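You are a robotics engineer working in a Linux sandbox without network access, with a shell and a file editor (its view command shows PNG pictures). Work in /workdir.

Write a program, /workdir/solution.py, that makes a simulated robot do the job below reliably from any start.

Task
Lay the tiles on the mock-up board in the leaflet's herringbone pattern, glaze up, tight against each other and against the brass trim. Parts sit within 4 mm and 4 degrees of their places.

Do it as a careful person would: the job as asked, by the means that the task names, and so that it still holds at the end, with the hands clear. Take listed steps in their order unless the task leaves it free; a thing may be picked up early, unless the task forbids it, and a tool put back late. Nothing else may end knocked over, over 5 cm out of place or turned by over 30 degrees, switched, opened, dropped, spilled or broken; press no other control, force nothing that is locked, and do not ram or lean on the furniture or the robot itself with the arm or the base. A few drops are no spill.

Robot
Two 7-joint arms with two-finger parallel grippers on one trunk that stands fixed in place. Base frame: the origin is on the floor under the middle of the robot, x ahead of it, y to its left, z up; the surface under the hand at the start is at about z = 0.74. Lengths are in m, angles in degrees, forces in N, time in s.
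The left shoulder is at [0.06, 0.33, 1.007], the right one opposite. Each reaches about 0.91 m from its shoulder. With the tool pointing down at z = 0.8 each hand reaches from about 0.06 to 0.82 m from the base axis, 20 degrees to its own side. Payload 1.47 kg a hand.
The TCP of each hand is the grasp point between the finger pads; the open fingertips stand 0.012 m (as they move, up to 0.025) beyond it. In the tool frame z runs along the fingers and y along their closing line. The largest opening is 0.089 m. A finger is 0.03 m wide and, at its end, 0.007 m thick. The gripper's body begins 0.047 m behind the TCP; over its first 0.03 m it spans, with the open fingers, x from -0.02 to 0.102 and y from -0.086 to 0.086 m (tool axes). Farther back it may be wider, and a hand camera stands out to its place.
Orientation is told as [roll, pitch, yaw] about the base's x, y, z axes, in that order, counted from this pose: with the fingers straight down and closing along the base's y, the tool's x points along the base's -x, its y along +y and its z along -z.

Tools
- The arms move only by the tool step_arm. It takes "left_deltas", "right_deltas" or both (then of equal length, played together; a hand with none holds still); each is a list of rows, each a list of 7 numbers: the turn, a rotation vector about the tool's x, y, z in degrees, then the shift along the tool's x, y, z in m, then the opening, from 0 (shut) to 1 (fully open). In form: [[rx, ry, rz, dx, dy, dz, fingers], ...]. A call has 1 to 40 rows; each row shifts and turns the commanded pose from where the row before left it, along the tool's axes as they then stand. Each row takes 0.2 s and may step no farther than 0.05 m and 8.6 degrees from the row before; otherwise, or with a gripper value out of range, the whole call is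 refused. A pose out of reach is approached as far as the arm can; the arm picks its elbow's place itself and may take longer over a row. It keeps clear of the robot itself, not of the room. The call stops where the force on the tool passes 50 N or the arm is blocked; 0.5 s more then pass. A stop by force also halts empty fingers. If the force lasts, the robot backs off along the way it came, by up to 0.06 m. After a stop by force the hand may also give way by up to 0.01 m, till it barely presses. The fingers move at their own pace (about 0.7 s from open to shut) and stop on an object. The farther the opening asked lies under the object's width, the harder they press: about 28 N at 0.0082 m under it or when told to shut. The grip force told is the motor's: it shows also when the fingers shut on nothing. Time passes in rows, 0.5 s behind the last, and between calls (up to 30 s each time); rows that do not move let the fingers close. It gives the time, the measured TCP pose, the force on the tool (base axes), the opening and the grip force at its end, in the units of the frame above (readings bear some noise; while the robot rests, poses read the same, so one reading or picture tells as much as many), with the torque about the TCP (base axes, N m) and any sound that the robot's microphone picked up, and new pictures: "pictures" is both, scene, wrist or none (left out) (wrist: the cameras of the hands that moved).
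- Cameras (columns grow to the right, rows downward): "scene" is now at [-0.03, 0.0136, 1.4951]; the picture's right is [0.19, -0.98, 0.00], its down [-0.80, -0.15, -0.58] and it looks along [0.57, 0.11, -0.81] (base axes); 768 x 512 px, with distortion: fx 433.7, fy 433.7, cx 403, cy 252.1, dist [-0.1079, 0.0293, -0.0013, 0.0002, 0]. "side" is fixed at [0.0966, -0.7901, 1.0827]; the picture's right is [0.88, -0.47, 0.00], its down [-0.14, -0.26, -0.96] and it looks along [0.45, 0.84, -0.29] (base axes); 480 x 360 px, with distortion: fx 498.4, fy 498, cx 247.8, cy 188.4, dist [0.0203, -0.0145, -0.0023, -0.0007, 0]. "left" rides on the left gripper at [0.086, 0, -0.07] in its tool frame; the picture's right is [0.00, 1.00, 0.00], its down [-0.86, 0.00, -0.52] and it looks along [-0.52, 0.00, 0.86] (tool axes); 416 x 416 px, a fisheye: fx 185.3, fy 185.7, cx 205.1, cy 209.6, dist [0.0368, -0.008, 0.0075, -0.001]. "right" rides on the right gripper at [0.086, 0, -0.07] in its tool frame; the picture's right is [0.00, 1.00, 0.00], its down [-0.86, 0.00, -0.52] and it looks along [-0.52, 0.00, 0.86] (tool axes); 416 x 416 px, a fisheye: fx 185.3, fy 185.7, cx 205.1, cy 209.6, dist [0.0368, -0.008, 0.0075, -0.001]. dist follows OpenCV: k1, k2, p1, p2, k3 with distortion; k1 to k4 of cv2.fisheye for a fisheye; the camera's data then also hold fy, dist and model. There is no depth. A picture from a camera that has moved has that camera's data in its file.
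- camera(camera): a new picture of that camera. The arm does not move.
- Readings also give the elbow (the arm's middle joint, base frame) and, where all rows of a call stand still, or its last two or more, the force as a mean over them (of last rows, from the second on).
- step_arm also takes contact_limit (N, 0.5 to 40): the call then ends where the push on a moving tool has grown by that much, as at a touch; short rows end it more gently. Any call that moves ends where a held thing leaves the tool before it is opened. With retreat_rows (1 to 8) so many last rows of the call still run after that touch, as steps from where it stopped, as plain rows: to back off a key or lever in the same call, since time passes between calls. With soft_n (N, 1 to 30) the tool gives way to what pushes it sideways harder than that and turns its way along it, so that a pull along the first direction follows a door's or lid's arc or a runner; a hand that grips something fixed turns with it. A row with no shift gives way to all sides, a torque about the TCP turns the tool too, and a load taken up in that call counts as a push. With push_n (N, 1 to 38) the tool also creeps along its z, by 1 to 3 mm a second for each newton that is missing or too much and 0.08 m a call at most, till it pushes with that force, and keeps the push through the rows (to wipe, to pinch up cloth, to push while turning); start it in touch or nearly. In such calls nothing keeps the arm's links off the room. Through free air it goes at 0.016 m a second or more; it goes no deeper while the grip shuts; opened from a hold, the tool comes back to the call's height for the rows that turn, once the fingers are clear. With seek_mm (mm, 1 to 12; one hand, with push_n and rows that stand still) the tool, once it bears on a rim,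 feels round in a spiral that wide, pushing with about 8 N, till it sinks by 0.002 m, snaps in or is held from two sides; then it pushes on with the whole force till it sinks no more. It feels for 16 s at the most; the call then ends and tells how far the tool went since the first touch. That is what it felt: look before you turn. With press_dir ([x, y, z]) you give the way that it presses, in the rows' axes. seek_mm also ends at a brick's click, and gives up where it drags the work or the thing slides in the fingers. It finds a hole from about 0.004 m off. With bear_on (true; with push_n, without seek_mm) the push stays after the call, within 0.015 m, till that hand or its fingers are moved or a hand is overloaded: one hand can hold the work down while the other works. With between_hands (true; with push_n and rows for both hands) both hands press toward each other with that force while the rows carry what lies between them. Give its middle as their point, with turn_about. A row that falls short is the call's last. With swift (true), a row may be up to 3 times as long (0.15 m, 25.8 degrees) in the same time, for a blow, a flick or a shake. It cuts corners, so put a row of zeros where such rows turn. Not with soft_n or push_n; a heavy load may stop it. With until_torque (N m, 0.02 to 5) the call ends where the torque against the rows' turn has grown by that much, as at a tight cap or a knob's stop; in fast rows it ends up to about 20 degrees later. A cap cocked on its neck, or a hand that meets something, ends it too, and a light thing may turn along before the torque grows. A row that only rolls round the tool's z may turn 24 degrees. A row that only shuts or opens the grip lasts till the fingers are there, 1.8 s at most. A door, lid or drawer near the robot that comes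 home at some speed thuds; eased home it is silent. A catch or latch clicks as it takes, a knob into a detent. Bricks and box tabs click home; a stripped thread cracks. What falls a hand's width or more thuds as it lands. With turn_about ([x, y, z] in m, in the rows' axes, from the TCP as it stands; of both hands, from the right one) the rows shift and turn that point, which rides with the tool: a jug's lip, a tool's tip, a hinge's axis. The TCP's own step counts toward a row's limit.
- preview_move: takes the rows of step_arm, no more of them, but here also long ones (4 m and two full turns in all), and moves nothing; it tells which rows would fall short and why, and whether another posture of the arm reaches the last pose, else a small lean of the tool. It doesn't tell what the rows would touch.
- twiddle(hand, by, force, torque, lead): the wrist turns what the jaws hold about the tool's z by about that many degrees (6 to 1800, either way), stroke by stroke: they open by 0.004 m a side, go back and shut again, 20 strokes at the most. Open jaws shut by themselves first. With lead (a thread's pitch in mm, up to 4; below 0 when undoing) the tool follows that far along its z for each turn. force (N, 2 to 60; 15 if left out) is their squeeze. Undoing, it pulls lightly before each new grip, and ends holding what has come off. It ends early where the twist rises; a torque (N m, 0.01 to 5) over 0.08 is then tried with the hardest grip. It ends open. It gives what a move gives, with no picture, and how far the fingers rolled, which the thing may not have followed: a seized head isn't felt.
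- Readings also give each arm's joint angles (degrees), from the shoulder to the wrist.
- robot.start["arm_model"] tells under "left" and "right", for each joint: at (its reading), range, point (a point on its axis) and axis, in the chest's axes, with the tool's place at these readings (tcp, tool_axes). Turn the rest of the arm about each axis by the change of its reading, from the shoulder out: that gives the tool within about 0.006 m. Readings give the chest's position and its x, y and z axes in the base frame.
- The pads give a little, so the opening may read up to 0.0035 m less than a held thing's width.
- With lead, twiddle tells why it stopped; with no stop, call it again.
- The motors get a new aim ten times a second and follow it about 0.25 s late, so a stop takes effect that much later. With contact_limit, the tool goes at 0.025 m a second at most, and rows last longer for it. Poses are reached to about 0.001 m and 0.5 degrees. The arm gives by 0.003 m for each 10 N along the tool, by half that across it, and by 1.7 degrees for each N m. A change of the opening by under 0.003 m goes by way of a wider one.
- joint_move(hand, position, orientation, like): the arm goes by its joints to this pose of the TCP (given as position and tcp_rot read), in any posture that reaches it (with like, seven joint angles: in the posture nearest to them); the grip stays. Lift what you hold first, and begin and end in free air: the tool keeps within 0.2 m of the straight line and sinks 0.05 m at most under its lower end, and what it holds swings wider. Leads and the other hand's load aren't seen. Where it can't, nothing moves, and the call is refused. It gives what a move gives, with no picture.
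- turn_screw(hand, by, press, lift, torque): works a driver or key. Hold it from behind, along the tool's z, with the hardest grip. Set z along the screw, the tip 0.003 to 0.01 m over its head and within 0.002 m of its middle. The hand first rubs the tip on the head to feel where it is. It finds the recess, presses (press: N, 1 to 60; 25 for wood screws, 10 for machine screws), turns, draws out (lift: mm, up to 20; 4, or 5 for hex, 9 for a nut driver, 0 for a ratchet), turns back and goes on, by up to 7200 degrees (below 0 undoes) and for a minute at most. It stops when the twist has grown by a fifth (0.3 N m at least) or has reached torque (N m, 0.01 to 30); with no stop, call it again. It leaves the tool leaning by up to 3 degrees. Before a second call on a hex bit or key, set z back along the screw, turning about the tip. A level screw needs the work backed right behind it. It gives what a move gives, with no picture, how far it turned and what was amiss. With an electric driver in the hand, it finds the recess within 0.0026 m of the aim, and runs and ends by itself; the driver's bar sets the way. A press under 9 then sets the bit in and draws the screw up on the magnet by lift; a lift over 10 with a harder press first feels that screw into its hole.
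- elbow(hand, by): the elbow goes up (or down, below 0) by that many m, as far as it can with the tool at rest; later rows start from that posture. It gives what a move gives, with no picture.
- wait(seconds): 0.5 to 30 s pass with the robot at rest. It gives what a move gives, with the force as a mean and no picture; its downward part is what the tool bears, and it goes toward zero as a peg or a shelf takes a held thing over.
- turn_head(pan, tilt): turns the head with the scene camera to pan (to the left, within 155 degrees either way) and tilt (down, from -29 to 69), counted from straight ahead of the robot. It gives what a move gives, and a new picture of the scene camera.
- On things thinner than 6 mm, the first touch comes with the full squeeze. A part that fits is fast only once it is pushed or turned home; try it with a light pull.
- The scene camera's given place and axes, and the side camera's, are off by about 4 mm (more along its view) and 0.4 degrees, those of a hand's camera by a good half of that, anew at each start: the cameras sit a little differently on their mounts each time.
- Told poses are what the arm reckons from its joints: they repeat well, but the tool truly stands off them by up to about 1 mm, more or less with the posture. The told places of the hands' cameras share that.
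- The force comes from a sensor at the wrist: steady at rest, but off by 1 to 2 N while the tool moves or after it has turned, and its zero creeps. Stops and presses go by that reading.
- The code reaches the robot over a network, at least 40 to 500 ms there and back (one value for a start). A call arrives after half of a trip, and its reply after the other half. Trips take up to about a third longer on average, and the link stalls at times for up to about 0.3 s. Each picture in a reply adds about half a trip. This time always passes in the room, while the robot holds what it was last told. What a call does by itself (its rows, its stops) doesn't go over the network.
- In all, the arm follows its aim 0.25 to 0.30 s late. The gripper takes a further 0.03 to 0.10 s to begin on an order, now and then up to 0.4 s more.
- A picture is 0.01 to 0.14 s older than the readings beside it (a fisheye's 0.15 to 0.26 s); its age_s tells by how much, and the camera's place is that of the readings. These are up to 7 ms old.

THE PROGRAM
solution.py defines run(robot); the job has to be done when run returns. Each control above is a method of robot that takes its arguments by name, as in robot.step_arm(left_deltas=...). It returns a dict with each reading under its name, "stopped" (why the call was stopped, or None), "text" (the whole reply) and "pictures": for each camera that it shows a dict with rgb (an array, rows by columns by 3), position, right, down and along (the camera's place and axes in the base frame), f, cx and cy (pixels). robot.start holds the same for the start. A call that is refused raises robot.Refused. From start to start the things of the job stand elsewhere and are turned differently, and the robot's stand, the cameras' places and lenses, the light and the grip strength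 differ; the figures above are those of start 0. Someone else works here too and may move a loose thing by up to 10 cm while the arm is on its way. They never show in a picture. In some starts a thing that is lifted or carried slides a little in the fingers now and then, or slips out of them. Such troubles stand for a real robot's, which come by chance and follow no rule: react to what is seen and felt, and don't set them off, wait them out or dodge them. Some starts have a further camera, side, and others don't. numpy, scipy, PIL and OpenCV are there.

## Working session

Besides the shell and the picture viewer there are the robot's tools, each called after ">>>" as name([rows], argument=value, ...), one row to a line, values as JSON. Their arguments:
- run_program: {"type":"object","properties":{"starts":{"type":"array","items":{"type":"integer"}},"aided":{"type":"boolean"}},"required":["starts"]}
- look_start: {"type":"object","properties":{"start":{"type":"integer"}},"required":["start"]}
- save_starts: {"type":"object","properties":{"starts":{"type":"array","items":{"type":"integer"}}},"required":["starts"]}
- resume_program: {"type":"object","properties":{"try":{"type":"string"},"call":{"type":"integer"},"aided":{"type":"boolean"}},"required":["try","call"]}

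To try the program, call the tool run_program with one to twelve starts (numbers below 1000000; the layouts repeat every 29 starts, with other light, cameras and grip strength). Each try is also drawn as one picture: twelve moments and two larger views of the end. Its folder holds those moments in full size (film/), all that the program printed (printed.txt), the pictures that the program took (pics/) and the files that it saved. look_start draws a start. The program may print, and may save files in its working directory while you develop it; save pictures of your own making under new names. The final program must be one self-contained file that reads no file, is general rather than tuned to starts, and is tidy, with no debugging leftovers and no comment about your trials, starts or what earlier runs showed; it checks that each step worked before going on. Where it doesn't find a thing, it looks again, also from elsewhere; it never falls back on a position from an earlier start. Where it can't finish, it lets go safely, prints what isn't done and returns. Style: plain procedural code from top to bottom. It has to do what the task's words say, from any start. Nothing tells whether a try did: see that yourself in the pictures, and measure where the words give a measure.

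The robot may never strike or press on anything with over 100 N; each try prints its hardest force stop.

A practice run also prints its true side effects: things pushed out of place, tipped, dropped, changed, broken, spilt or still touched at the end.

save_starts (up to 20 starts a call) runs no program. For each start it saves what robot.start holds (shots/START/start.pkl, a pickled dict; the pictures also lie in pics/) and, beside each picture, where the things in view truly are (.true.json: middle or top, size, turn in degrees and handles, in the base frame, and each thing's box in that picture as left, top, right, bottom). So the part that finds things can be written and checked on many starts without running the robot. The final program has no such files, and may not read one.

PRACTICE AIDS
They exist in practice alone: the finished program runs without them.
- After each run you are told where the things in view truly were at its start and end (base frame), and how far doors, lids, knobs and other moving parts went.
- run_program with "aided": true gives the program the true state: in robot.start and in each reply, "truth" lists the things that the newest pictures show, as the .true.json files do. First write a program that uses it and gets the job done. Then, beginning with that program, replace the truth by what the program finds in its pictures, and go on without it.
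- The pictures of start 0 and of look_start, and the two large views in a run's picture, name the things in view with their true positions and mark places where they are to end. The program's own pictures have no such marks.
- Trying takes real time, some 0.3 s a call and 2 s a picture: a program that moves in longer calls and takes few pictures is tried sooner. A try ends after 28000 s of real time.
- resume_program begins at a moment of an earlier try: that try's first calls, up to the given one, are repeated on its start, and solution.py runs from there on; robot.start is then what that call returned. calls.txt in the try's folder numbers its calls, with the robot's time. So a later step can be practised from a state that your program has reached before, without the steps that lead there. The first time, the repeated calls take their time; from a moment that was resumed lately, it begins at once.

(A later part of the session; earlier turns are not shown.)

```bash
cd /workdir; ls runs; ls runs/007_start0; ls runs/007_start0/pics | grep png | tr '\n' ' '; cut -c1-210 runs/007_start0/printed.txt | head -170
```

```text
002_start1
004_start0
005_start0
006_start4
007_start0
calls.txt
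film
film.png
pics
printed.txt
solution.py
000_left.png 000_right.png 000_scene.png 000_side.png 004_scene.png 005_right.png 007_right.png 008_right.png 012_left.png 013_left.png 015_left.png 022_scene.png 023_left.png 028_left.png 032_left.png 039_left.png 041_left.png 053_left.png 056_scene.png 057_left.png 062_left.png 066_left.png 072_left.png 084_left.png 088_scene.png 089_left.png 094_left.png 097_left.png 103_left.png 115_left.png 118_scene.png 119_left.png 129_left.png 132_scene.png 133_left.png 139_scene.png 140_left.png 144_left.png 148_left.png 153_left.png 159_left.png 161_scene.png 162_left.png 166_left.png 170_left.png 175_left.png 185_left.png 191_left.png 193_scene.png 194_left.png 199_left.png 200_left.png 203_scene.png 204_left.png 205_left.png 214_scene.png 215_left.png 220_scene.png 221_left.png 226_scene.png 227_left.png 233_left.png 243_left.png 244_left.png 249_scene.png 250_left.png 256_left.png 260_scene.png 261_left.png 267_left.png 272_left.png 276_scene.png 277_left.png 287_left.png 288_left.png 291_scene.png 292_left.png 298_left.png [16.5] play:    r n=28 [0.5718, 0.1174, 0.9489] e=[-0.3, 0.2, 0.9] F=[0.4, -0.5, 0.0] w=0.0888 f=0.1 q=[23, 55, 45, 47, -36, 88, -77] [0.633, 90.0] PIC  
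[20.2] play:    r n=12 [0.572, 0.1169, 0.949] e=[-0.1, -0.3, 1.0] F=[0.5, -0.8, -1.2] w=0.0888 f=0.0 q=[26, 52, 35, 48, -27, 86, 10] [0.633, 0.0] PIC  
[23.8] play:    r n=12 [0.5727, 0.1169, 0.949] e=[0.6, -0.3, 1.0] F=[1.0, -0.5, -1.1] w=0.0888 f=0.0 q=[32, 50, 19, 48, -15, 84, 96] [0.633, -90.0] PIC  
[30.0] play:    r n=21 [0.1411, -0.7396, 1.0579] e=[1.1, 0.6, 1.0] F=[0.9, -0.4, -1.1] w=0.0888 f=0.0 q=[-13, -24, -55, 114, -20, 81, -62] [0.453, 78.959]   
[34.6] play:    l n=19 [0.5888, 0.1548, 0.948] e=[-0.1, 0.1, 0.0] F=[-0.5, 0.4, 0.1] w=0.0888 f=0.0 q=[-19, 23, 44, 97, -17, 67, -78] [0.517, -90.0] PIC  
[38.3] play:    l n=12 [0.5885, 0.1544, 0.9486] e=[-0.4, -0.3, 0.6] F=[-0.4, 0.8, 0.8] w=0.0888 f=0.0 q=[-7, 20, 29, 97, -10, 66, 7] [0.517, -0.0] PIC  
[41.9] play:    l n=12 [0.5886, 0.1542, 0.9484] e=[-0.3, -0.5, 0.4] F=[-0.5, 1.1, 0.7] w=0.0888 f=0.1 q=[2, 18, 18, 98, -6, 65, 94] [0.517, 90.0] PIC  
[41.9] calibrate: 7 [0.61   0.1504 0.7586] 0.09 {'scene': [-0.2, -0.5, -6.0], 'left': [-1.1, 0.6, -1.2], 'right': [-0.4, -1.9, 2.1]}
[44.9] play:    l n=4 [0.5701, 0.2107, 0.7993] e=[0.2, 0.4, 1.3] F=[-0.4, 0.9, 0.6] w=0.0 f=22.8 q=[-2, 24, 16, 115, -10, 41, 97] [0.449, 90.0]   
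[47.8] play:    l n=21 [0.5697, 0.2102, 0.7821] e=[-0.2, -0.1, 16.1] F=[0.3, -0.1, 0.4] w=0.0 f=22.8 q=[-1, 26, 15, 116, -10, 39, 97] [0.448, 90.0]  touch 
[47.8] feel:   dir [-0.0, -0.0, -1.0] left -3.9 True
[47.8] calibrate: 7 [0.61   0.1504 0.7577] 0.09 {'scene': [-0.2, -0.2, -5.4], 'left': [-1.1, 0.2, -0.4], 'right': [-0.5, -2.4, 2.9]}
[50.1] play:    l n=4 [0.5699, 0.2101, 0.8561] e=[0.0, -0.2, -1.0] F=[0.2, -0.2, -0.1] w=0.0 f=22.9 q=[-2, 18, 16, 113, -7, 49, 95] [0.458, 90.0]   
[53.9] play:    l n=15 [0.1393, 0.7403, 1.0553] e=[-0.7, 0.5, -1.6] F=[0.3, 0.5, 0.7] w=0.0888 f=0.0 q=[-25, -18, -46, 115, -14, 78, -67] [0.453, -78.959]   
[53.9] survey: laid 0 loose 15 noted 0 strays [] cpu 1.5
[53.9] choose: green half tile [0.5406, 0.5181, 0.7497] yaw 1.0 tilt 0.0 -> carry left lean 0 open 0.07 spot [0.67  0.261 0.768] cost 1.2
[58.9] play:    l n=13 [0.5407, 0.5177, 0.8353] e=[0.1, -0.4, -1.8] F=[0.0, -0.3, -0.1] w=0.0696 f=0.0 q=[2, 20, -25, 116, 12, 46, -119] [0.447, -110.356] PIC  
[58.9] measure_tile: green half tile [0.54, 0.5195, 0.7497] yaw 1.1 tilt 0.0 | true green h d=[-1.0, 1.5, -0.3] yaw -89.0 tilt 0
[60.8] play:    l n=5 [0.5398, 0.5195, 0.777] e=[-0.2, -0.0, -1.4] F=[0.2, 0.1, -0.1] w=0.0696 f=0.0 q=[0, 27, -22, 118, 16, 38, -122] [0.441, -110.499]   
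[62.7] play:    l n=6 [0.5403, 0.5199, 0.7632] e=[0.3, 0.4, -1.2] F=[-0.1, 0.0, -0.1] w=0.0696 f=0.0 q=[-1, 29, -21, 117, 17, 37, -122] [0.44, -110.499]   
[62.7] feel:   dir [-0.0, -0.0, -1.0] left -1.2 False
[63.9] play:    l n=1 [0.5404, 0.5199, 0.7636] e=[0.4, 0.4, -0.8] F=[0.0, -0.3, 0.1] w=0.0495 f=28.0 q=[-1, 29, -21, 118, 17, 36, -122] [0.44, -110.499]   
[67.7] play:    l n=16 [0.6696, 0.2602, 0.8086] e=[-0.2, -0.3, -1.5] F=[0.0, -0.2, -0.5] w=0.0495 f=28.0 q=[18, 39, -15, 90, 12, 53, -90] [0.54, -83.424] PIC  
[] fit_rectangle: in hand [ 0.7 -0.  -5.1] 0.6 deg, agree 0.45
[71.6] play:    l n=17 [0.6701, 0.2607, 0.7816] e=[0.3, 0.2, 4.3] F=[0.1, -0.2, 0.3] w=0.0495 f=27.9 q=[19, 42, -16, 91, 14, 50, -92] [0.538, -83.424]  touch 
[71.6] feel:   dir [-0.0, -0.0, -1.0] left -7.7 True
[72.6] play:    l n=1 [0.6694, 0.2607, 0.7809] e=[-0.4, 0.2, -0.7] F=[-2.0, -0.1, -1.1] w=0.0564 f=0.0 q=[19, 42, -16, 91, 14, 50, -92] [0.538, -83.424]   
[74.3] play:    l n=5 [0.6696, 0.2609, 0.8418] e=[-0.2, 0.4, -0.3] F=[0.2, -0.4, -0.2] w=0.0564 f=0.0 q=[19, 36, -16, 89, 11, 56, -90] [0.544, -83.424] PIC  
[74.3] measure_tile: green half tile [0.6705, 0.26, 0.7677] yaw 0.5 tilt 0.0 | true green h d=[0.5, 1.0, -0.3] yaw -90.0 tilt 0 gap [14.3, 15.5, -0.0]
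[74.3] plan_push:   left lean 0 dist 0.021
[77.8] play:    l n=13 [0.6706, 0.2229, 0.7974] e=[0.1, 0.1, 0.3] F=[0.2, 0.6, 0.0] w=0.0 f=22.5 q=[33, 44, -30, 88, 26, 55, -5] [0.545, 10.03]   
[79.6] play:    l n=6 [0.6707, 0.2231, 0.7847] e=[0.2, 0.3, -0.4] F=[-0.4, 0.0, 0.8] w=0.0 f=22.6 q=[33, 46, -30, 88, 26, 54, -5] [0.544, 10.03]   
[79.6] feel:   dir [-0.0, -0.0, -1.0] left -0.4 False
[83.0] play:    l n=14 [0.6708, 0.2444, 0.7855] e=[0.3, -3.1, 0.4] F=[-1.2, -3.9, 2.2] w=0.0 f=22.4 q=[31, 45, -30, 89, 26, 53, -8] [0.541, 7.77]   
[83.0] feel:   dir [-0.0, 1.0, 0.0] left -0.9 False
[84.5] play:    l n=4 [0.6707, 0.2441, 0.8105] e=[0.2, 0.6, 0.4] F=[-0.1, 0.0, -0.1] w=0.0 f=22.3 q=[33, 43, -32, 88, 26, 56, -7] [0.543, 8.138]   
[85.9] play:    l n=4 [0.6701, 0.2443, 0.867] e=[-0.4, 0.8, -0.1] F=[-0.3, 0.0, -0.3] w=0.0888 f=0.0 q=[33, 38, -34, 86, 23, 62, -5] [0.551, 8.138] PIC  
[85.9] measure_tile: None
[85.9] measure_tile: None
[88.6] play:    l n=8 [0.6507, 0.263, 0.8778] e=[0.1, 0.7, 0.1] F=[0.0, -0.3, -0.2] w=0.0888 f=0.0 q=[42, 37, -45, 92, 29, 64, 42] [0.532, 60.0] PIC  
[88.6] measure_tile: green half tile [0.67, 0.2754, 0.7677] yaw -0.1 tilt 0.0 | true green h d=[0.0, 0.4, -0.3] yaw -90.0 tilt 0 gap [14.8, 0.1, -0.0]
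[88.6] plan_push:   left lean 0 dist 0.020
[91.1] play:    l n=7 [0.6325, 0.2763, 0.797] e=[-0.4, 0.9, -0.1] F=[0.0, -0.2, -0.5] w=0.0 f=22.4 q=[44, 43, -47, 100, 38, 54, 72] [0.501, 95.521]   
[92.9] play:    l n=6 [0.6328, 0.2757, 0.7851] e=[-0.1, 0.3, 0.0] F=[-0.3, 0.1, 0.9] w=0.0 f=22.7 q=[44, 44, -46, 100, 39, 53, 71] [0.5, 95.521]   
[92.9] feel:   dir [-0.0, -0.0, -1.0] left -0.0 False
[96.2] play:    l n=13 [0.6539, 0.2754, 0.7854] e=[-2.9, 0.0, 0.3] F=[-0.6, 0.0, 0.3] w=0.0 f=22.8 q=[42, 48, -46, 94, 40, 56, 72] [0.524, 95.302]  touch 
[96.2] feel:   dir [1.0, 0.0, 0.0] left -1.1 True
[97.6] play:    l n=4 [0.6502, 0.2755, 0.8099] e=[0.3, 0.1, -0.2] F=[0.2, -0.2, -0.2] w=0.0 f=22.8 q=[43, 45, -48, 95, 38, 58, 72] [0.519, 95.363]   
[97.6] plan_push:   left lean 0 dist 0.005
[100.9] play:    l n=13 [0.6853, 0.239, 0.7976] e=[0.5, 0.6, 0.5] F=[-0.2, 0.4, 0.3] w=0.0 f=22.4 q=[29, 46, -28, 84, 24, 56, -6] [0.557, 8.411]   
[102.7] play:    l n=6 [0.6849, 0.239, 0.7848] e=[0.1, 0.6, -0.3] F=[-0.1, -0.2, -0.1] w=0.0 f=22.7 q=[29, 47, -28, 84, 25, 55, -6] [0.556, 8.411]   
[102.7] feel:   dir [-0.0, -0.0, -1.0] left -0.3 False
[104.8] play:    l n=7 [0.6853, 0.2447, 0.7858] e=[0.5, -2.8, 0.7] F=[-0.6, -3.6, 1.8] w=0.0 f=22.7 q=[28, 47, -28, 84, 25, 55, -6] [0.555, 7.594]   
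[104.8] feel:   dir [-0.0, 1.0, 0.0] left -1.2 False
[106.2] play:    l n=4 [0.6848, 0.2446, 0.8098] e=[-0.0, 1.1, -0.3] F=[0.4, 0.2, -0.1] w=0.0 f=22.6 q=[29, 45, -29, 84, 24, 57, -6] [0.557, 7.954]   
[107.8] play:    l n=4 [0.6854, 0.2448, 0.8672] e=[0.6, 1.3, 0.1] F=[0.1, -0.1, 0.2] w=0.0888 f=0.1 q=[30, 41, -32, 81, 22, 64, -5] [0.565, 7.954] PIC  
[107.8] measure_tile: green half tile [0.6839, 0.2752, 0.7677] yaw -0.4 tilt 0.0 | true green h d=[-1.1, 0.2, -0.3] yaw -90.0 tilt 0 gap [0.9, 0.4, -0.0]
[111.8] play:    l n=16 [0.1403, 0.7414, 1.0579] e=[0.3, 1.6, 1.0] F=[1.0, 0.4, -0.3] w=0.0888 f=0.0 q=[6, -39, -63, 112, -34, 88, -50] [0.453, -78.959]   
[111.8] survey: laid 1 loose 14 noted 0 strays [] cpu 1.4
[111.8] choose: white tile [0.6678, 0.4114, 0.7497] yaw 89.8 tilt 0.0 -> carry left lean 0 open 0.07 spot [0.67  0.186 0.768] cost 0.9
[117.0] play:    l n=15 [0.668, 0.4123, 0.8376] e=[0.2, 0.9, 0.5] F=[0.3, 0.1, -0.4] w=0.07 f=0.0 q=[131, -53, -121, 87, -47, 68, -72] [0.543, -97.82] PIC  
[117.0] measure_tile: white tile [0.6672, 0.4128, 0.7497] yaw 90.2 tilt 0.0 | true white b d=[-0.8, 1.8, -0.3] yaw -90.0 tilt 0
[118.8] play:    l n=5 [0.6674, 0.4139, 0.7786] e=[0.2, 1.1, 0.2] F=[0.6, -0.4, -0.3] w=0.07 f=0.1 q=[133, -57, -126, 88, -50, 62, -70] [0.537, -97.59]   
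[120.7] play:    l n=6 [0.6675, 0.4135, 0.7649] e=[0.3, 0.7, 0.5] F=[-0.3, -0.3, -0.3] w=0.07 f=0.0 q=[133, -58, -126, 88, -51, 61, -70] [0.537, -97.59]   
[120.7] feel:   dir [-0.0, -0.0, -1.0] left 0.5 False
[121.9] play:    l n=1 [0.6675, 0.4135, 0.7648] e=[0.3, 0.7, 0.4] F=[-0.2, -0.3, -0.1] w=0.0495 f=27.6 q=[133, -58, -126, 88, -51, 61, -70] [0.537, -97.59]   
[125.3] play:    l n=14 [0.6703, 0.1863, 0.8106] e=[0.4, 0.8, 0.5] F=[-0.3, -0.2, -0.9] w=0.0495 f=28.2 q=[155, -57, -123, 83, -49, 67, -51] [0.553, -76.597] PIC  
[] fit_rectangle: in hand [-1.4  0.  -6.9] 2.0 deg, agree 0.70
[128.5] play:    l n=17 [0.6704, 0.1866, 0.7889] e=[0.5, 1.1, 10.3] F=[-0.4, 0.0, 0.8] w=0.0495 f=27.9 q=[155, -59, -124, 83, -51, 65, -50] [0.551, -76.597]  touch 
[128.5] feel:   dir [-0.0, -0.0, -1.0] left -1.7 True
[129.9] play:    l n=1 [0.6704, 0.1865, 0.789] e=[0.5, 1.0, 0.1] F=[-0.1, 0.0, 0.2] w=0.0554 f=0.0 q=[155, -59, -124, 83, -51, 65, -50] [0.552, -76.597]   
[131.6] play:    l n=5 [0.6703, 0.1871, 0.8422] e=[0.4, 1.6, 0.1] F=[-0.1, 0.1, 0.3] w=0.0554 f=0.0 q=[154, -55, -121, 82, -48, 71, -52] [0.557, -76.597] PIC  
[131.6] measure_tile: white tile [0.6703, 0.1836, 0.7677] yaw 89.8 tilt 0.0 | true white b d=[-0.7, -0.4, -0.3] yaw -90.0 tilt 0 gap [14.6, 16.9, -0.0]
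[131.6] plan_push:   left lean 0 dist 0.022
[135.0] play:    l n=13 [0.6707, 0.122, 0.7973] e=[0.3, 0.5, 0.2] F=[-0.2, 0.2, 0.6] w=0.0 f=21.9 q=[169, -55, -135, 78, -40, 63, 39] [0.57, 18.936]   
[136.8] play:    l n=6 [0.6706, 0.1229, 0.7845] e=[0.2, 1.4, -0.6] F=[0.0, 0.1, -0.2] w=0.0 f=22.5 q=[169, -56, -136, 78, -41, 62, 40] [0.57, 18.936]   
[136.8] feel:   dir [-0.0, -0.0, -1.0] left -0.6 False
[140.2] play:    l n=14 [0.6704, 0.1451, 0.7857] e=[0.1, -2.4, 0.6] F=[0.1, -5.8, -0.1] w=0.0 f=21.9 q=[166, -55, -135, 81, -41, 61, 38] [0.562, 16.722]   
[140.2] feel:   dir [-0.0, 1.0, 0.0] left -1.6 False
[141.7] play:    l n=4 [0.6709, 0.1454, 0.8102] e=[0.5, 1.9, 0.1] F=[-0.1, 0.1, -0.1] w=0.0 f=22.3 q=[165, -53, -133, 80, -40, 64, 38] [0.564, 17.066]   
[143.1] play:    l n=4 [0.6704, 0.1452, 0.8672] e=[0.0, 1.7, 0.1] F=[0.1, 0.0, -0.3] w=0.0888 f=0.0 q=[164, -49, -130, 78, -38, 70, 37] [0.572, 17.066] PIC  
[143.1] measure_tile: white tile [0.6699, 0.1997, 0.7677] yaw 90.0 tilt 0.0 | true white b d=[-1.1, -0.3, -0.3] yaw -90.0 tilt 0 gap [15.0, 0.8, -0.0]
[143.1] plan_push:   left lean 0 dist 0.020
[146.6] play:    l n=13 [0.6327, 0.2008, 0.7964] e=[-0.2, 1.2, -0.7] F=[-0.2, -0.9, -0.5] w=0.0 f=22.7 q=[157, -44, -136, 97, -36, 54, 125] [0.513, 102.895]   
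[148.4] play:    l n=6 [0.6336, 0.2009, 0.785] e=[0.7, 1.3, -0.1] F=[-0.1, 0.0, 0.3] w=0.0 f=22.5 q=[157, -45, -137, 97, -37, 53, 125] [0.512, 102.895]   
[148.4] feel:   dir [-0.0, -0.0, -1.0] left -0.1 False
[151.7] play:    l n=13 [0.6538, 0.2012, 0.785] e=[-3.1, 1.5, -0.1] F=[-1.3, 0.3, -0.1] w=0.0 f=22.6 q=[159, -48, -138, 91, -38, 56, 124] [0.536, 102.392]  touch 
[151.7] feel:   dir [1.0, 0.0, 0.0] left -0.9 True
[153.2] play:    l n=4 [0.6503, 0.2013, 0.81] e=[0.5, 1.6, -0.1] F=[0.2, 0.3, -0.5] w=0.0 f=23.2 q=[158, -46, -136, 92, -36, 58, 124] [0.53, 102.536]   
[153.2] plan_push:   left lean 0 dist 0.006
[156.4] play:    l n=13 [0.6853, 0.1385, 0.7969] e=[0.3, 0.8, -0.2] F=[-0.2, 0.3, -0.3] w=0.0 f=22.7 q=[164, -62, -125, 74, -51, 70, 41] [0.579, 17.177]   
[158.2] play:    l n=6 [0.6856, 0.1392, 0.7849] e=[0.6, 1.5, -0.2] F=[0.2, -0.2, 0.0] w=0.0 f=22.6 q=[164, -63, -125, 74, -51, 68, 41] [0.578, 17.177]   
[158.2] feel:   dir [-0.0, -0.0, -1.0] left -0.2 False
[160.5] play:    l n=8 [0.6851, 0.1451, 0.7854] e=[0.1, -2.4, 0.3] F=[0.7, -5.0, 0.6] w=0.0 f=22.1 q=[162, -63, -125, 75, -51, 68, 41] [0.576, 16.352]   
[160.5] feel:   dir [-0.0, 1.0, 0.0] left -1.6 False
[162.0] play:    l n=4 [0.6851, 0.145, 0.8096] e=[0.1, 1.5, -0.5] F=[-0.3, 0.2, 0.1] w=0.0 f=22.1 q=[162, -61, -124, 74, -50, 71, 40] [0.578, 16.689]   
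[163.5] play:    l n=4 [0.6855, 0.1452, 0.8672] e=[0.5, 1.7, 0.1] F=[-0.1, 0.1, 0.0] w=0.0888 f=0.1 q=[163, -56, -122, 71, -46, 76, 38] [0.586, 16.689] PIC  
[163.5] measure_tile: white tile [0.6838, 0.1997, 0.7677] yaw 90.2 tilt 0.0 | true white b d=[-1.2, -0.3, -0.3] yaw -90.0 tilt 0 gap [1.1, 0.8, -0.0]
[168.8] play:    l n=18 [0.1414, 0.7419, 1.0558] e=[1.4, 2.1, -1.1] F=[-0.3, 0.2, 0.1] w=0.0888 f=0.1 q=[26, -66, -58, 109, -55, 109, -32] [0.453, -78.959]   
[172.4] survey: laid 2 loose 13 noted 0 strays [] cpu 1.6
[172.4] choose: white tile [0.5299, 0.4013, 0.7497] yaw 126.3 tilt 0.0 -> carry left lean 0 open 0.07 spot [0.62  0.235 0.768] cost 0.7
[177.5] play:    l n=13 [0.5299, 0.4005, 0.8369] e=[0.0, -0.8, -0.2] F=[-0.1, 0.0, 0.1] w=0.0696 f=0.1 q=[-39, 14, 31, 126, -10, 43, -55] [0.407, -62.358] PIC  
[177.5] measure_tile: white tile [0.5294, 0.4024, 0.7497] yaw 126.1 tilt 0.0 | true white b d=[-0.6, 1.4, -0.3] yaw -54.0 tilt 0
[179.4] play:    l n=5 [0.5296, 0.4022, 0.7794] e=[0.2, -0.2, 1.0] F=[0.0, -0.2, 0.2] w=0.0696 f=0.0 q=[-38, 22, 29, 127, -18, 36, -50] [0.399, -62.655]   
[181.2] play:    l n=6 [0.5294, 0.4019, 0.765] e=[0.0, -0.5, 0.6] F=[-0.3, -0.2, 0.0] w=0.0696 f=0.1 q=[-37, 24, 28, 127, -20, 34, -48] [0.399, -62.655]   
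[181.2] feel:   dir [-0.0, -0.0, -1.0] left 0.6 False
[182.4] play:    l n=1 [0.5293, 0.4019, 0.7649] e=[-0.1, -0.5, 0.5] F=[-0.5, -0.1, -0.2] w=0.0495 f=28.3 q=[-37, 24, 28, 127, -20, 34, -48] [0.399, -62.655]   
[185.4] play:    l n=12 [0.6196, 0.2356, 0.8099] e=[-0.2, 0.2, -0.2] F=[-0.2, -0.2, -1.4] w=0.0495 f=28.3 q=[-21, 35, 36, 103, -26, 50, -63] [0.494, -80.338] PIC  
[] fit_rectangle: in hand [ 0.   0.  -0.2] 0.1 deg, agree 0.80
[188.4] play:    l n=18 [0.62, 0.2351, 0.7827] e=[0.2, -0.3, 11.4] F=[-0.3, 0.0, 0.4] w=0.0495 f=27.6 q=[-21, 38, 35, 103, -29, 48, -62] [0.492, -80.338]  touch 
[188.4] feel:   dir [-0.0, -0.0, -1.0] left -0.6 True
[189.4] play:    l n=1 [0.62, 0.235, 0.7827] e=[0.2, -0.4, 0.0] F=[-0.2, 0.1, 0.2] w=0.0561 f=0.1 q=[-21, 38, 35, 103, -29, 48, -62] [0.492, -80.338]   
[191.1] play:    l n=5 [0.6197, 0.2352, 0.8419] e=[-0.1, -0.2, -0.2] F=[0.1, -0.2, -0.1] w=0.0561 f=0.0 q=[-23, 32, 38, 102, -24, 54, -64] [0.499, -80.338] PIC  
[191.1] measure_tile: white tile [0.6203, 0.2348, 0.7677] yaw 90.1 tilt 0.0 | true white b d=[0.3, 0.8, -0.3] yaw -90.0 tilt 0 gap [14.5, 15.7, -0.0]
[191.1] plan_push:   left lean 0 dist 0.021
[194.6] play:    l n=13 [0.6207, 0.1722, 0.7972] e=[0.3, -0.5, 0.1] F=[-0.5, -0.4, 0.2] w=0.0 f=22.4 q=[-1, 35, 19, 100, -14, 48, 25] [0.507, 15.749]   
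[196.4] play:    l n=6 [0.6201, 0.173, 0.7853] e=[-0.3, 0.3, 0.2] F=[0.2, 0.3, 0.0] w=0.0 f=22.2 q=[-1, 36, 19, 100, -15, 46, 25] [0.507, 15.749]   
[196.4] feel:   dir [-0.0, -0.0, -1.0] left 0.2 False
[199.8] play:    l n=14 [0.6204, 0.1949, 0.7856] e=[0.0, -2.5, 0.5] F=[1.0, -3.8, 0.4] w=0.0 f=22.3 q=[-4, 35, 20, 102, -16, 45, 23] [0.5, 13.384]   
[199.8] feel:   dir [-0.0, 1.0, 0.0] left -1.5 False
[201.2] play:    l n=4 [0.62, 0.1937, 0.8099] e=[-0.4, 0.3, -0.2] F=[0.2, 0.2, -0.4] w=0.0 f=22.7 q=[-4, 33, 21, 101, -14, 48, 23] [0.503, 13.771]   
[202.7] play:    l n=4 [0.6199, 0.1934, 0.8673] e=[-0.5, -0.0, 0.2] F=[-0.3, -0.1, -0.1] w=0.0888 f=0.0 q=[-5, 28, 22, 99, -12, 56, 22] [0.512, 13.771] PIC  
[202.7] measure_tile: white tile [0.6191, 0.2507, 0.7677] yaw 90.1 tilt 0.0 | true white b d=[-0.9, -0.3, -0.3] yaw -90.0 tilt 0 gap [15.7, -0.2, -0.0]
[202.7] plan_push:   left lean 0 dist 0.021
[206.4] play:    l n=13 [0.5815, 0.2503, 0.7969] e=[-0.5, -0.3, -0.2] F=[0.1, -0.4, -0.1] w=0.0 f=22.4 q=[5, 24, 4, 114, -2, 41, 100] [0.454, 98.719]   
[208.2] play:    l n=6 [0.5815, 0.2505, 0.7849] e=[-0.5, -0.1, -0.2] F=[0.1, 0.0, -0.1] w=0.0 f=22.5 q=[3, 26, 6, 115, -4, 40, 102] [0.453, 98.719]   
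[208.2] feel:   dir [-0.0, -0.0, -1.0] left -0.2 False
[210.6] play:    l n=14 [0.5969, 0.2507, 0.7851] e=[-9.9, 0.1, 0.0] F=[0.0, 0.1, -0.2] w=0.0 f=22.8 q=[3, 28, 6, 111, -4, 41, 101] [0.477, 98.33]  touch 
[210.6] feel:   dir [1.0, 0.0, 0.0] left 5.9 True
[213.1] play:    l n=8 [0.6047, 0.2509, 0.7856] e=[-2.1, 0.3, 0.5] F=[-0.6, -0.3, 0.6] w=0.0 f=22.5 q=[3, 30, 6, 109, -4, 42, 101] [0.477, 98.33]  touch 
[213.1] feel:   dir [1.0, 0.0, 0.0] left -1.9 True
[214.5] play:    l n=4 [0.6003, 0.2509, 0.81] e=[-0.4, 0.3, -0.1] F=[0.2, -0.2, -0.2] w=0.0 f=22.4 q=[3, 26, 6, 110, -4, 45, 101] [0.473, 98.423]   
[214.5] plan_push:   left lean 0 dist 0.005
[217.8] play:    l n=13 [0.6351, 0.1891, 0.7973] e=[0.2, 0.4, 0.2] F=[0.0, 0.0, 0.5] w=0.0 f=22.6 q=[-3, 37, 20, 97, -16, 49, 24] [0.517, 13.884]   
[219.6] play:    l n=6 [0.635, 0.1887, 0.7853] e=[0.1, 0.0, 0.2] F=[0.1, 0.2, -0.1] w=0.0 f=22.8 q=[-3, 38, 20, 97, -17, 48, 24] [0.517, 13.884]   
[219.6] feel:   dir [-0.0, -0.0, -1.0] left 0.2 False
[221.6] play:    l n=7 [0.6352, 0.1948, 0.7853] e=[0.3, -2.6, 0.2] F=[0.2, -3.9, -0.4] w=0.0 f=22.4 q=[-5, 38, 22, 98, -18, 48, 24] [0.515, 13.058]   
[221.6] feel:   dir [-0.0, 1.0, 0.0] left -1.4 False
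[223.1] play:    l n=4 [0.6353, 0.1946, 0.81] e=[0.4, 1.2, -0.1] F=[0.1, 0.1, -0.5] w=0.0 f=22.8 q=[-5, 36, 22, 97, -16, 51, 24] [0.517, 13.436]   
[224.5] play:    l n=4 [0.6349, 0.1939, 0.8667] e=[-0.0, 0.5, -0.4] F=[-0.1, -0.1, -0.2] w=0.0888 f=0.0 q=[-6, 31, 23, 95, -14, 57, 22] [0.526, 13.436] PIC  
[224.5] measure_tile: white tile [0.6334, 0.2512, 0.7649] yaw 89.5 tilt 1.8 | true white b d=[-2.5, 0.3, -3.1] yaw -90.0 tilt 0 gap [1.4, -0.8, 2.8]
Setback: the white tile did not go home
[229.5] play:    l n=16 [0.1409, 0.7398, 1.0571] e=[0.9, 0.0, 0.2] F=[-0.2, -0.1, -0.2] w=0.0888 f=0.1 q=[-50, -14, -26, 115, -6, 77, -73] [0.453, -78.959]   
[229.5] survey: laid 2 loose 13 noted 1 strays ['white tile [0.6334, 0.2512, 0.7649] yaw 89.5 tilt 1.8'] cpu 1.6
[229.5] choose: white tile [0.6334, 0.2512, 0.7649] yaw 89.5 tilt 1.8 -> drag left lean 15 open 0.07 spot [0.607 0.236 0.768] cost 30.3
[235.9] play:    l n=17 [0.6415, 0.2516, 0.8574] e=[0.1, 1.5, -0.2] F=[-0.1, -0.1, 0.1] w=0.0696 f=0.0 q=[-11, 22, 20, 114, -14, 31, 9] [0.455, -0.0] PIC  
[235.9] measure_tile: white tile [0.6348, 0.2514, 0.7677] yaw 90.1 tilt 0.0 | true white b d=[-1.2, 0.4, -0.3] yaw -90.0 tilt 0 gap [0.0, -1.0, -0.0]
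[235.9] plan_push:   left lean 0 dist 0.005
[239.2] play:    l n=12 [0.5982, 0.2519, 0.7975] e=[0.4, 0.5, 0.4] F=[0.3, -0.6, -0.4] w=0.0 f=22.0 q=[-22, 31, 33, 110, -23, 45, -66] [0.469, -81.608]   
[241.1] play:    l n=6 [0.5974, 0.2527, 0.7853] e=[-0.4, 1.3, 0.2] F=[0.2, 0.1, -0.1] w=0.0 f=22.3 q=[-21, 33, 32, 110, -24, 44, -66] [0.468, -81.608]   
[241.1] feel:   dir [-0.0, -0.0, -1.0] left 0.2 False
[243.2] play:    l n=7 [0.6044, 0.253, 0.7858] e=[-2.4, 1.6, 0.7] F=[-1.1, -0.1, 0.1] w=0.0 f=22.1 q=[-21, 34, 32, 108, -24, 45, -66] [0.477, -81.746]  touch 
[243.2] feel:   dir [1.0, 0.0, 0.0] left -1.6 True
[244.8] play:    l n=4 [0.6003, 0.2523, 0.8106] e=[-0.1, 0.9, 0.5] F=[-0.1, 0.0, 0.0] w=0.0 f=21.8 q=[-22, 30, 33, 109, -22, 47, -67] [0.473, -81.649]   
[244.8] plan_push:   left lean 0 dist 0.004
[248.1] play:    l n=13 [0.6355, 0.1907, 0.7976] e=[0.6, 1.3, 0.5] F=[0.0, 0.4, 0.5] w=0.0 f=22.6 q=[1, 36, 15, 97, -11, 48, 21] [0.517, 13.814]   
[250.0] play:    l n=6 [0.6356, 0.1906, 0.7859] e=[0.7, 1.2, 0.8] F=[-0.1, -0.1, -0.1] w=0.0 f=22.9 q=[2, 37, 14, 97, -12, 47, 21] [0.516, 13.814]   
[250.0] feel:   dir [-0.0, -0.0, -1.0] left 0.8 False
[252.0] play:    l n=7 [0.6349, 0.1951, 0.7861] e=[0.0, -2.3, 1.0] F=[0.3, -4.9, -0.6] w=0.0 f=22.8 q=[1, 37, 14, 98, -11, 47, 20] [0.515, 13.058]   
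[252.0] feel:   dir [-0.0, 1.0, 0.0] left -1.7 False
[254.2] play:    l n=4 [0.6351, 0.1941, 0.8103] e=[0.2, 0.7, 0.2] F=[0.2, -0.3, -0.1] w=0.0 f=22.2 q=[1, 34, 15, 97, -11, 50, 20] [0.517, 13.436]   
[255.7] play:    l n=4 [0.6355, 0.1938, 0.8671] e=[0.6, 0.4, 0.0] F=[0.2, 0.1, -0.3] w=0.0888 f=0.0 q=[0, 30, 16, 95, -9, 57, 19] [0.526, 13.436] PIC  
[255.7] measure_tile: white tile [0.635, 0.2501, 0.7677] yaw 90.2 tilt 0.0 | true white b d=[-1.0, 0.1, -0.3] yaw -90.0 tilt 0 gap [-0.2, 0.3, -0.0]
[259.9] play:    l n=16 [0.1401, 0.7402, 1.0581] e=[0.1, 0.4, 1.2] F=[0.5, -0.1, 0.2] w=0.0888 f=0.0 q=[-41, -15, -34, 114, -8, 78, -72] [0.453, -78.959]   
[259.9] survey: laid 3 loose 12 noted 0 strays [] cpu 1.5
[259.9] choose: white half tile [0.3604, -0.0581, 0.7497] yaw 70.1 tilt 0.0 -> carry left lean 0 open 0.07 spot [0.57  0.26  0.768] cost 1.3
[267.9] play:    l n=29 [0.3613, -0.0577, 0.8374] e=[0.9, 0.4, 0.3] F=[0.2, -0.1, -0.8] w=0.0696 f=0.2 q=[17, 18, 36, 122, -14, 45, -48] [0.422, -57.612] PIC  
[267.9] measure_tile: white half tile [0.3606, -0.0565, 0.7497] yaw 70.4 tilt 0.0 | true white h d=[-0.4, 1.5, -0.3] yaw -110.0 tilt 0
[269.8] play:    l n=5 [0.3616, -0.0569, 0.779] e=[1.0, -0.4, 0.6] F=[0.1, -1.0, 0.1] w=0.0696 f=0.2 q=[20, 25, 32, 123, -21, 37, -42] [0.414, -57.453]   
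[271.7] play:    l n=6 [0.3623, -0.056, 0.768] e=[1.7, 0.5, 3.6] F=[-0.2, 0.4, 0.6] w=0.07 f=0.4 q=[21, 26, 31, 123, -23, 36, -42] [0.414, -57.453]  touch 
```

```bash
cd /workdir; cut -c1-230 runs/007_start0/printed.txt | tail -n +171 | grep -v "play:" | cut -c1-330 | head -130
```

```text
[271.7] feel:   dir [-0.0, -0.0, -1.0] left 3.6 True
Setback: a finger met something beside the white half tile
[279.6] survey: laid 3 loose 13 noted 1 strays [] COUNT ['white half tile [0.3606, -0.0565, 0.7497] yaw 70.4 tilt 0.0', 'white tile [0.7551, 0.5445, 0.7497] yaw 95.4 tilt 0.0', 'white half tile [0.4245, -0.1808, 0.7497] yaw 45.4 t
[279.6] choose: white half tile [0.4245, -0.1808, 0.7497] yaw 45.4 tilt 0.0 -> carry left lean 0 open 0.07 spot [0.57  0.26  0.768] cost 1.4
[289.0] measure_tile: white half tile [0.4243, -0.1804, 0.7497] yaw 45.6 tilt 0.0 | true white h d=[-0.7, 0.6, -0.3] yaw -45.0 tilt 0
[292.8] feel:   dir [-0.0, -0.0, -1.0] left -2.2 False
[] fit_rectangle: in hand [-0.  -0.  -5.8] 2.3 deg, agree 0.74
[302.1] feel:   dir [-0.0, -0.0, -1.0] left -3.8 True
[304.7] measure_tile: white half tile [0.5704, 0.2599, 0.7677] yaw -0.1 tilt 0.0 | true white h d=[0.4, 0.9, -0.3] yaw 0.0 tilt 0 gap [14.4, 15.4, -0.0]
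[304.7] plan_push:   left lean 0 dist 0.020
[310.1] feel:   dir [-0.0, -0.0, -1.0] left -0.1 False
[313.3] feel:   dir [-0.0, 1.0, 0.0] left -1.8 False
[316.2] measure_tile: white half tile [0.5699, 0.2759, 0.7677] yaw 0.3 tilt 0.0 | true white h d=[-0.1, 0.9, -0.3] yaw 0.0 tilt 0 gap [14.8, -0.6, -0.0]
[316.2] plan_push:   left lean 0 dist 0.020
[321.6] feel:   dir [-0.0, -0.0, -1.0] left -0.2 False
[324.8] feel:   dir [1.0, 0.0, 0.0] left -2.1 False
[327.7] measure_tile: white half tile [0.5856, 0.2757, 0.7677] yaw -0.2 tilt 0.0 | true white h d=[-0.4, 0.7, -0.3] yaw 0.0 tilt 0 gap [-0.8, -0.3, -0.0]
[331.6] survey: laid 4 loose 12 noted 1 strays [] COUNT ['white half tile [0.3606, -0.0565, 0.7497] yaw 70.4 tilt 0.0', 'white tile [0.7552, 0.5448, 0.7497] yaw 95.3 tilt 0.0', 'white half tile [0.3007, -0.0477, 0.7497] yaw 70.5 t
[331.6] choose: green half tile [0.8241, 0.3885, 0.7497] yaw 82.9 tilt 0.0 -> carry left lean 20 open 0.07 spot [0.52  0.26  0.768] cost 3.6
[338.5] measure_tile: green half tile [0.8226, 0.3876, 0.7521] yaw 83.1 tilt 7.5 | true green h d=[0.3, 0.5, 2.1] yaw -97.0 tilt 0
[342.1] feel:   dir [0.1, -0.0, -1.0] left 1.0 False
[] fit_rectangle: in hand [ 1.2  0.  -4.7] 10.5 deg, agree 0.38
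[349.5] feel:   dir [-0.0, -0.0, -1.0] left 7.6 True
[352.3] measure_tile: green half tile [0.5192, 0.2622, 0.7677] yaw 0.2 tilt 0.0 | true green h d=[-0.8, 0.2, -0.3] yaw -90.0 tilt 0 gap [15.6, 13.1, -0.0]
[352.3] plan_push:   left lean 0 dist 0.021
[357.7] feel:   dir [-0.0, -0.0, -1.0] left 0.4 False
[361.1] feel:   dir [1.0, 0.0, 0.0] left -2.8 False
[364.1] measure_tile: green half tile [0.5376, 0.2623, 0.7677] yaw -0.1 tilt 0.0 | true green h d=[0.6, 0.3, -0.3] yaw -90.0 tilt 0 gap [-2.8, 13.0, -0.0]
[364.1] plan_push:   left lean 0 dist 0.018
[369.4] feel:   dir [-0.0, -0.0, -1.0] left 0.2 False
[372.7] feel:   dir [-0.0, 1.0, 0.0] left -1.3 True
[374.1] plan_push:   left lean 0 dist 0.002
[379.3] feel:   dir [-0.0, -0.0, -1.0] left 0.2 False
[380.9] feel:   dir [1.0, 0.0, 0.0] left -2.3 False
[383.9] measure_tile: green half tile [0.5377, 0.2759, 0.7677] yaw 0.5 tilt 0.0 | true green h d=[0.7, -0.1, -0.3] yaw -90.0 tilt 0 gap [-3.0, -0.6, -0.0]
[383.9] plan_push:   left lean 0 dist 0.005
[389.2] feel:   dir [-0.0, -0.0, -1.0] left -0.6 False
[391.3] feel:   dir [-0.0, 1.0, 0.0] left -1.3 False
[394.2] measure_tile: green half tile [0.5391, 0.276, 0.7702] yaw 2.0 tilt 9.4 | true green h d=[3.6, 0.4, 2.2] yaw -90.0 tilt 0 gap [-4.3, -0.7, -2.5]
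Setback: the green half tile did not go home
[398.7] survey: laid 4 loose 12 noted 2 strays ['green half tile [0.5391, 0.276, 0.7702] yaw 2.0 tilt 9.4'] COUNT ['white half tile [0.3606, -0.0565, 0.7497] yaw 70.4 tilt 0.0', 'green half tile [0.5391, 0.276, 0.7702] yaw 2.0 til
[398.7] choose: green half tile [0.5391, 0.276, 0.7702] yaw 2.0 tilt 9.4 -> carry left lean 7 open 0.07 spot [0.52  0.26  0.768] cost 2.1
[404.1] measure_tile: green half tile [0.5388, 0.2754, 0.7677] yaw 0.3 tilt 0.0 | true green h d=[2.8, 0.4, -0.3] yaw -90.0 tilt 0 gap [-4.0, -0.1, -0.0]
[404.1] plan_push:   left lean 0 dist 0.005
[409.4] feel:   dir [-0.0, -0.0, -1.0] left 1.1 False
[411.5] feel:   dir [-0.0, 1.0, 0.0] left -1.2 False
[414.5] measure_tile: None
[414.5] measure_tile: None
[417.3] measure_tile: green half tile [0.5388, 0.2775, 0.774] yaw -0.8 tilt 6.9 | true green h d=[2.6, 2.1, 6.0] yaw -90.0 tilt 0 gap [-4.1, -2.2, -6.3]
Setback: the green half tile did not go home
[421.2] survey: laid 4 loose 12 noted 2 strays ['green half tile [0.5388, 0.2775, 0.774] yaw -0.8 tilt 6.9'] COUNT ['white half tile [0.3606, -0.0565, 0.7497] yaw 70.4 tilt 0.0', 'green half tile [0.5388, 0.2775, 0.774] yaw -0.8 t
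[421.2] choose: green half tile [0.5388, 0.2775, 0.774] yaw -0.8 tilt 6.9 -> carry left lean 7 open 0.07 spot [0.52  0.26  0.768] cost 1.8
[426.5] measure_tile: None
[426.5] measure_tile: None
[429.4] measure_tile: green half tile [0.5387, 0.2778, 0.7749] yaw -1.0 tilt 5.8 | true green h d=[2.6, 2.3, 7.0] yaw -90.0 tilt 0 gap [-3.9, -2.5, -7.2]
[434.4] feel:   dir [-0.0, 0.1, -1.0] left 0.9 False
Setback: the fingers did not close on the green half tile
[443.6] survey: laid 4 loose 12 noted 2 strays ['green half tile [0.5387, 0.2778, 0.7749] yaw -1.0 tilt 5.8'] COUNT ['white half tile [0.3606, -0.0565, 0.7497] yaw 70.4 tilt 0.0', 'green half tile [0.5387, 0.2778, 0.7749] yaw -1.0
[443.6] choose: green half tile [0.5387, 0.2778, 0.7749] yaw -1.0 tilt 5.8 -> drag left lean 15 open 0.07 spot [0.508 0.253 0.768] cost 30.4
[449.5] measure_tile: green half tile [0.5409, 0.277, 0.7777] yaw -0.0 tilt 0.0 | true green h d=[4.9, 1.0, 9.7] yaw -90.0 tilt 0 gap [-6.1, -1.7, -10.0]
[453.9] feel:   dir [-0.0, -0.0, -1.0] left -4.9 False
Setback: the fingertips did not find the green half tile
[459.3] survey: laid 4 loose 12 noted 2 strays ['green half tile [0.5409, 0.277, 0.7777] yaw -0.0 tilt 0.0'] COUNT ['white half tile [0.3606, -0.0565, 0.7497] yaw 70.4 tilt 0.0', 'green half tile [0.5409, 0.277, 0.7777] yaw -0.0 t
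[459.3] choose: green half tile [0.5409, 0.277, 0.7777] yaw -0.0 tilt 0.0 -> drag left lean 15 open 0.07 spot [0.581 0.277 0.778] cost 30.4
[465.3] measure_tile: green half tile [0.5406, 0.2766, 0.7777] yaw -0.4 tilt 0.0 | true green h d=[4.6, 0.6, 9.7] yaw -90.0 tilt 0 gap [-5.8, -1.3, -10.0]
[470.7] feel:   dir [-0.0, -0.0, -1.0] left -4.6 False
Setback: the fingertips did not find the green half tile
[476.1] survey: laid 4 loose 12 noted 2 strays ['green half tile [0.5406, 0.2766, 0.7777] yaw -0.4 tilt 0.0'] COUNT ['white half tile [0.3606, -0.0565, 0.7497] yaw 70.4 tilt 0.0', 'green half tile [0.5406, 0.2766, 0.7777] yaw -0.4
[476.1] choose: green half tile [0.5406, 0.2766, 0.7777] yaw -0.4 tilt 0.0 -> drag left lean 15 open 0.07 spot [0.525 0.251 0.768] cost 30.3
[482.1] measure_tile: green half tile [0.5373, 0.2777, 0.7677] yaw 0.6 tilt 0.0 | true green h d=[1.3, 1.7, -0.3] yaw -90.0 tilt 0 gap [-2.5, -2.4, -0.0]
[487.1] feel:   dir [-0.0, -0.0, -1.0] left 1.5 True
[492.8] measure_tile: green half tile [0.5061, 0.2503, 0.7677] yaw 0.6 tilt 0.0 | true green h d=[-0.9, 0.3, -0.3] yaw -90.0 tilt 0 gap [28.7, 24.9, -0.0]
[492.8] plan_push:   left lean 0 dist 0.034
[498.2] feel:   dir [-0.0, -0.0, -1.0] left 0.6 False
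[502.8] feel:   dir [1.0, 0.0, 0.0] left -2.7 True
[504.2] plan_push:   left lean 0 dist 0.030
[509.3] feel:   dir [-0.0, -0.0, -1.0] left 0.3 False
[513.6] feel:   dir [-0.0, 1.0, 0.0] left -1.1 True
[516.5] measure_tile: None
[516.5] measure_tile: None
[519.3] measure_tile: green half tile [0.5389, 0.2778, 0.776] yaw -0.6 tilt 6.9 | true green h d=[2.9, 3.4, 8.0] yaw -90.0 tilt 0 gap [-4.1, -2.5, -8.3]
Setback: the green half tile did not go home
[529.4] survey: laid 4 loose 12 noted 2 strays ['green half tile [0.5389, 0.2778, 0.776] yaw -0.6 tilt 6.9'] COUNT ['white half tile [0.3606, -0.0565, 0.7497] yaw 70.4 tilt 0.0', 'green half tile [0.5389, 0.2778, 0.776] yaw -0.6 t
[529.4] choose: green half tile [0.5389, 0.2778, 0.776] yaw -0.6 tilt 6.9 -> drag left lean 15 open 0.07 spot [0.579 0.277 0.778] cost 30.4
[534.7] measure_tile: green half tile [0.5378, 0.2777, 0.7677] yaw -0.0 tilt 0.0 | true green h d=[1.8, 2.7, -0.3] yaw -90.0 tilt 0 gap [-3.0, -2.5, -0.0]
[538.8] feel:   dir [-0.0, -0.0, -1.0] left 0.5 True
[544.5] measure_tile: green half tile [0.5072, 0.2493, 0.7677] yaw -0.2 tilt 0.0 | true green h d=[-0.8, -0.7, -0.3] yaw -90.0 tilt 0 gap [27.6, 25.9, -0.0]
Setback: no hand gets at the green half tile
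[550.1] survey: laid 4 loose 12 noted 2 strays ['green half tile [0.5072, 0.2493, 0.7677] yaw -0.2 tilt 0.0'] COUNT ['white half tile [0.3606, -0.0565, 0.7497] yaw 70.4 tilt 0.0', 'green half tile [0.5072, 0.2493, 0.7677] yaw -0.2
[550.1] choose: green half tile [0.5072, 0.2493, 0.7677] yaw -0.2 tilt 0.0 -> drag left lean 15 open 0.07 spot [0.512 0.22  0.768] cost 30.3
[555.6] measure_tile: green half tile [0.5075, 0.2511, 0.7677] yaw -0.1 tilt 0.0 | true green h d=[-0.5, 1.1, -0.3] yaw -90.0 tilt 0 gap [27.3, 24.1, -0.0]
[559.5] feel:   dir [-0.0, -0.0, -1.0] left 0.4 True
[565.5] measure_tile: green half tile [0.503, 0.2213, 0.7677] yaw -0.6 tilt 0.0 | true green h d=[-1.0, 0.3, -0.3] yaw -92.0 tilt 0 gap [31.8, 54.0, -0.0]
[565.5] plan_push:   left lean 0 dist 0.059
[569.2] feel:   dir [-0.0, -0.0, -1.0] left 0.7 False
[575.6] feel:   dir [-0.0, 1.0, 0.0] left -1.9 False
[578.5] measure_tile: None
[578.5] measure_tile: green half tile [0.4282, 0.2051, 0.7718] yaw 53.8 tilt 10.6 | true green b d=[37.3, -4.0, 21.9] yaw 149.0 tilt 0
Setback: the green half tile did not go home
[585.2] survey: laid 4 loose 12 noted 2 strays ['green half tile [0.5031, 0.2765, 0.7677] yaw -1.1 tilt 0.0'] COUNT ['white half tile [0.3606, -0.0565, 0.7497] yaw 70.4 tilt 0.0', 'green half tile [0.4282, 0.2051, 0.7718] yaw 53.8
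[585.2] choose: green half tile [0.5031, 0.2765, 0.7677] yaw -1.1 tilt 0.0 -> carry left lean 0 open 0.07 spot [0.52  0.26  0.768] cost 0.1
[590.7] measure_tile: green half tile [0.5031, 0.2773, 0.7677] yaw 0.4 tilt 0.0 | true green h d=[0.1, 1.3, -0.3] yaw -90.0 tilt 0 gap [31.6, -2.0, -0.0]
[590.7] plan_push:   left lean 0 dist 0.037
[594.3] feel:   dir [-0.0, -0.0, -1.0] left -0.8 False
[596.6] feel:   dir [1.0, 0.0, 0.0] left 22.2 True
[600.3] feel:   dir [1.0, 0.0, 0.0] left -2.3 True
[601.7] plan_push:   left lean 0 dist 0.003
[606.8] feel:   dir [-0.0, -0.0, -1.0] left -0.3 False
[608.6] feel:   dir [-0.0, 1.0, 0.0] left -1.4 False
[611.5] measure_tile: None
[611.5] measure_tile: None
[614.5] measure_tile: green half tile [0.5382, 0.279, 0.7764] yaw -0.8 tilt 7.2 | true green h d=[2.3, 3.6, 8.4] yaw -90.0 tilt 0 gap [-3.4, -3.7, -8.7]
Setback: the green half tile did not go home
[618.5] survey: laid 4 loose 12 noted 3 strays ['green half tile [0.5382, 0.279, 0.7764] yaw -0.8 tilt 7.2'] COUNT ['white half tile [0.3606, -0.0565, 0.7497] yaw 70.4 tilt 0.0', 'green half tile [0.4282, 0.2051, 0.7718] yaw 53.8 
[618.5] choose: green half tile [0.5382, 0.279, 0.7764] yaw -0.8 tilt 7.2 -> drag left lean 15 open 0.07 spot [0.507 0.254 0.768] cost 30.4
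[623.7] measure_tile: green half tile [0.5376, 0.2776, 0.7677] yaw -0.2 tilt 0.0 | true green h d=[1.6, 1.6, -0.3] yaw -90.0 tilt 0 gap [-2.9, -2.3, -0.0]
[627.5] feel:   dir [-0.0, -0.0, -1.0] left 0.6 True
[633.2] measure_tile: green half tile [0.5078, 0.2511, 0.7677] yaw 0.2 tilt 0.0 | true green h d=[-0.2, 0.1, -0.3] yaw -90.0 tilt 0 gap [27.1, 24.2, -0.0]
Setback: no hand gets at the green half tile
laid 4
```

```bash
cd /workdir; cat dev/mont.py; python3 dev/mont.py runs/007_start0/pics 3 1.3 039_left 115_left 185_left 191_left 194_left 199_left
```

```text
import sys,cv2,numpy as np
d=sys.argv[1]; cols=int(sys.argv[2]); sc=float(sys.argv[3]); names=sys.argv[4:]
ims=[]
for n in names:
    im=cv2.imread(f'{d}/{n}.png'); im=cv2.resize(im,None,fx=sc,fy=sc,interpolation=cv2.INTER_CUBIC if sc>1 else cv2.INTER_AREA)
    cv2.putText(im,n,(3,14),0,0.5,(0,255,255),1); ims.append(im)
H=max(i.shape[0] for i in ims);W=max(i.shape[1] for i in ims)
ims=[np.pad(i,((0,H-i.shape[0]),(0,W-i.shape[1]),(0,0))) for i in ims]
while len(ims)%cols: ims.append(ims[0]*0)
cv2.imwrite('pics/z.png',np.vstack([np.hstack(ims[r:r+cols]) for r in range(0,len(ims),cols)]))
```

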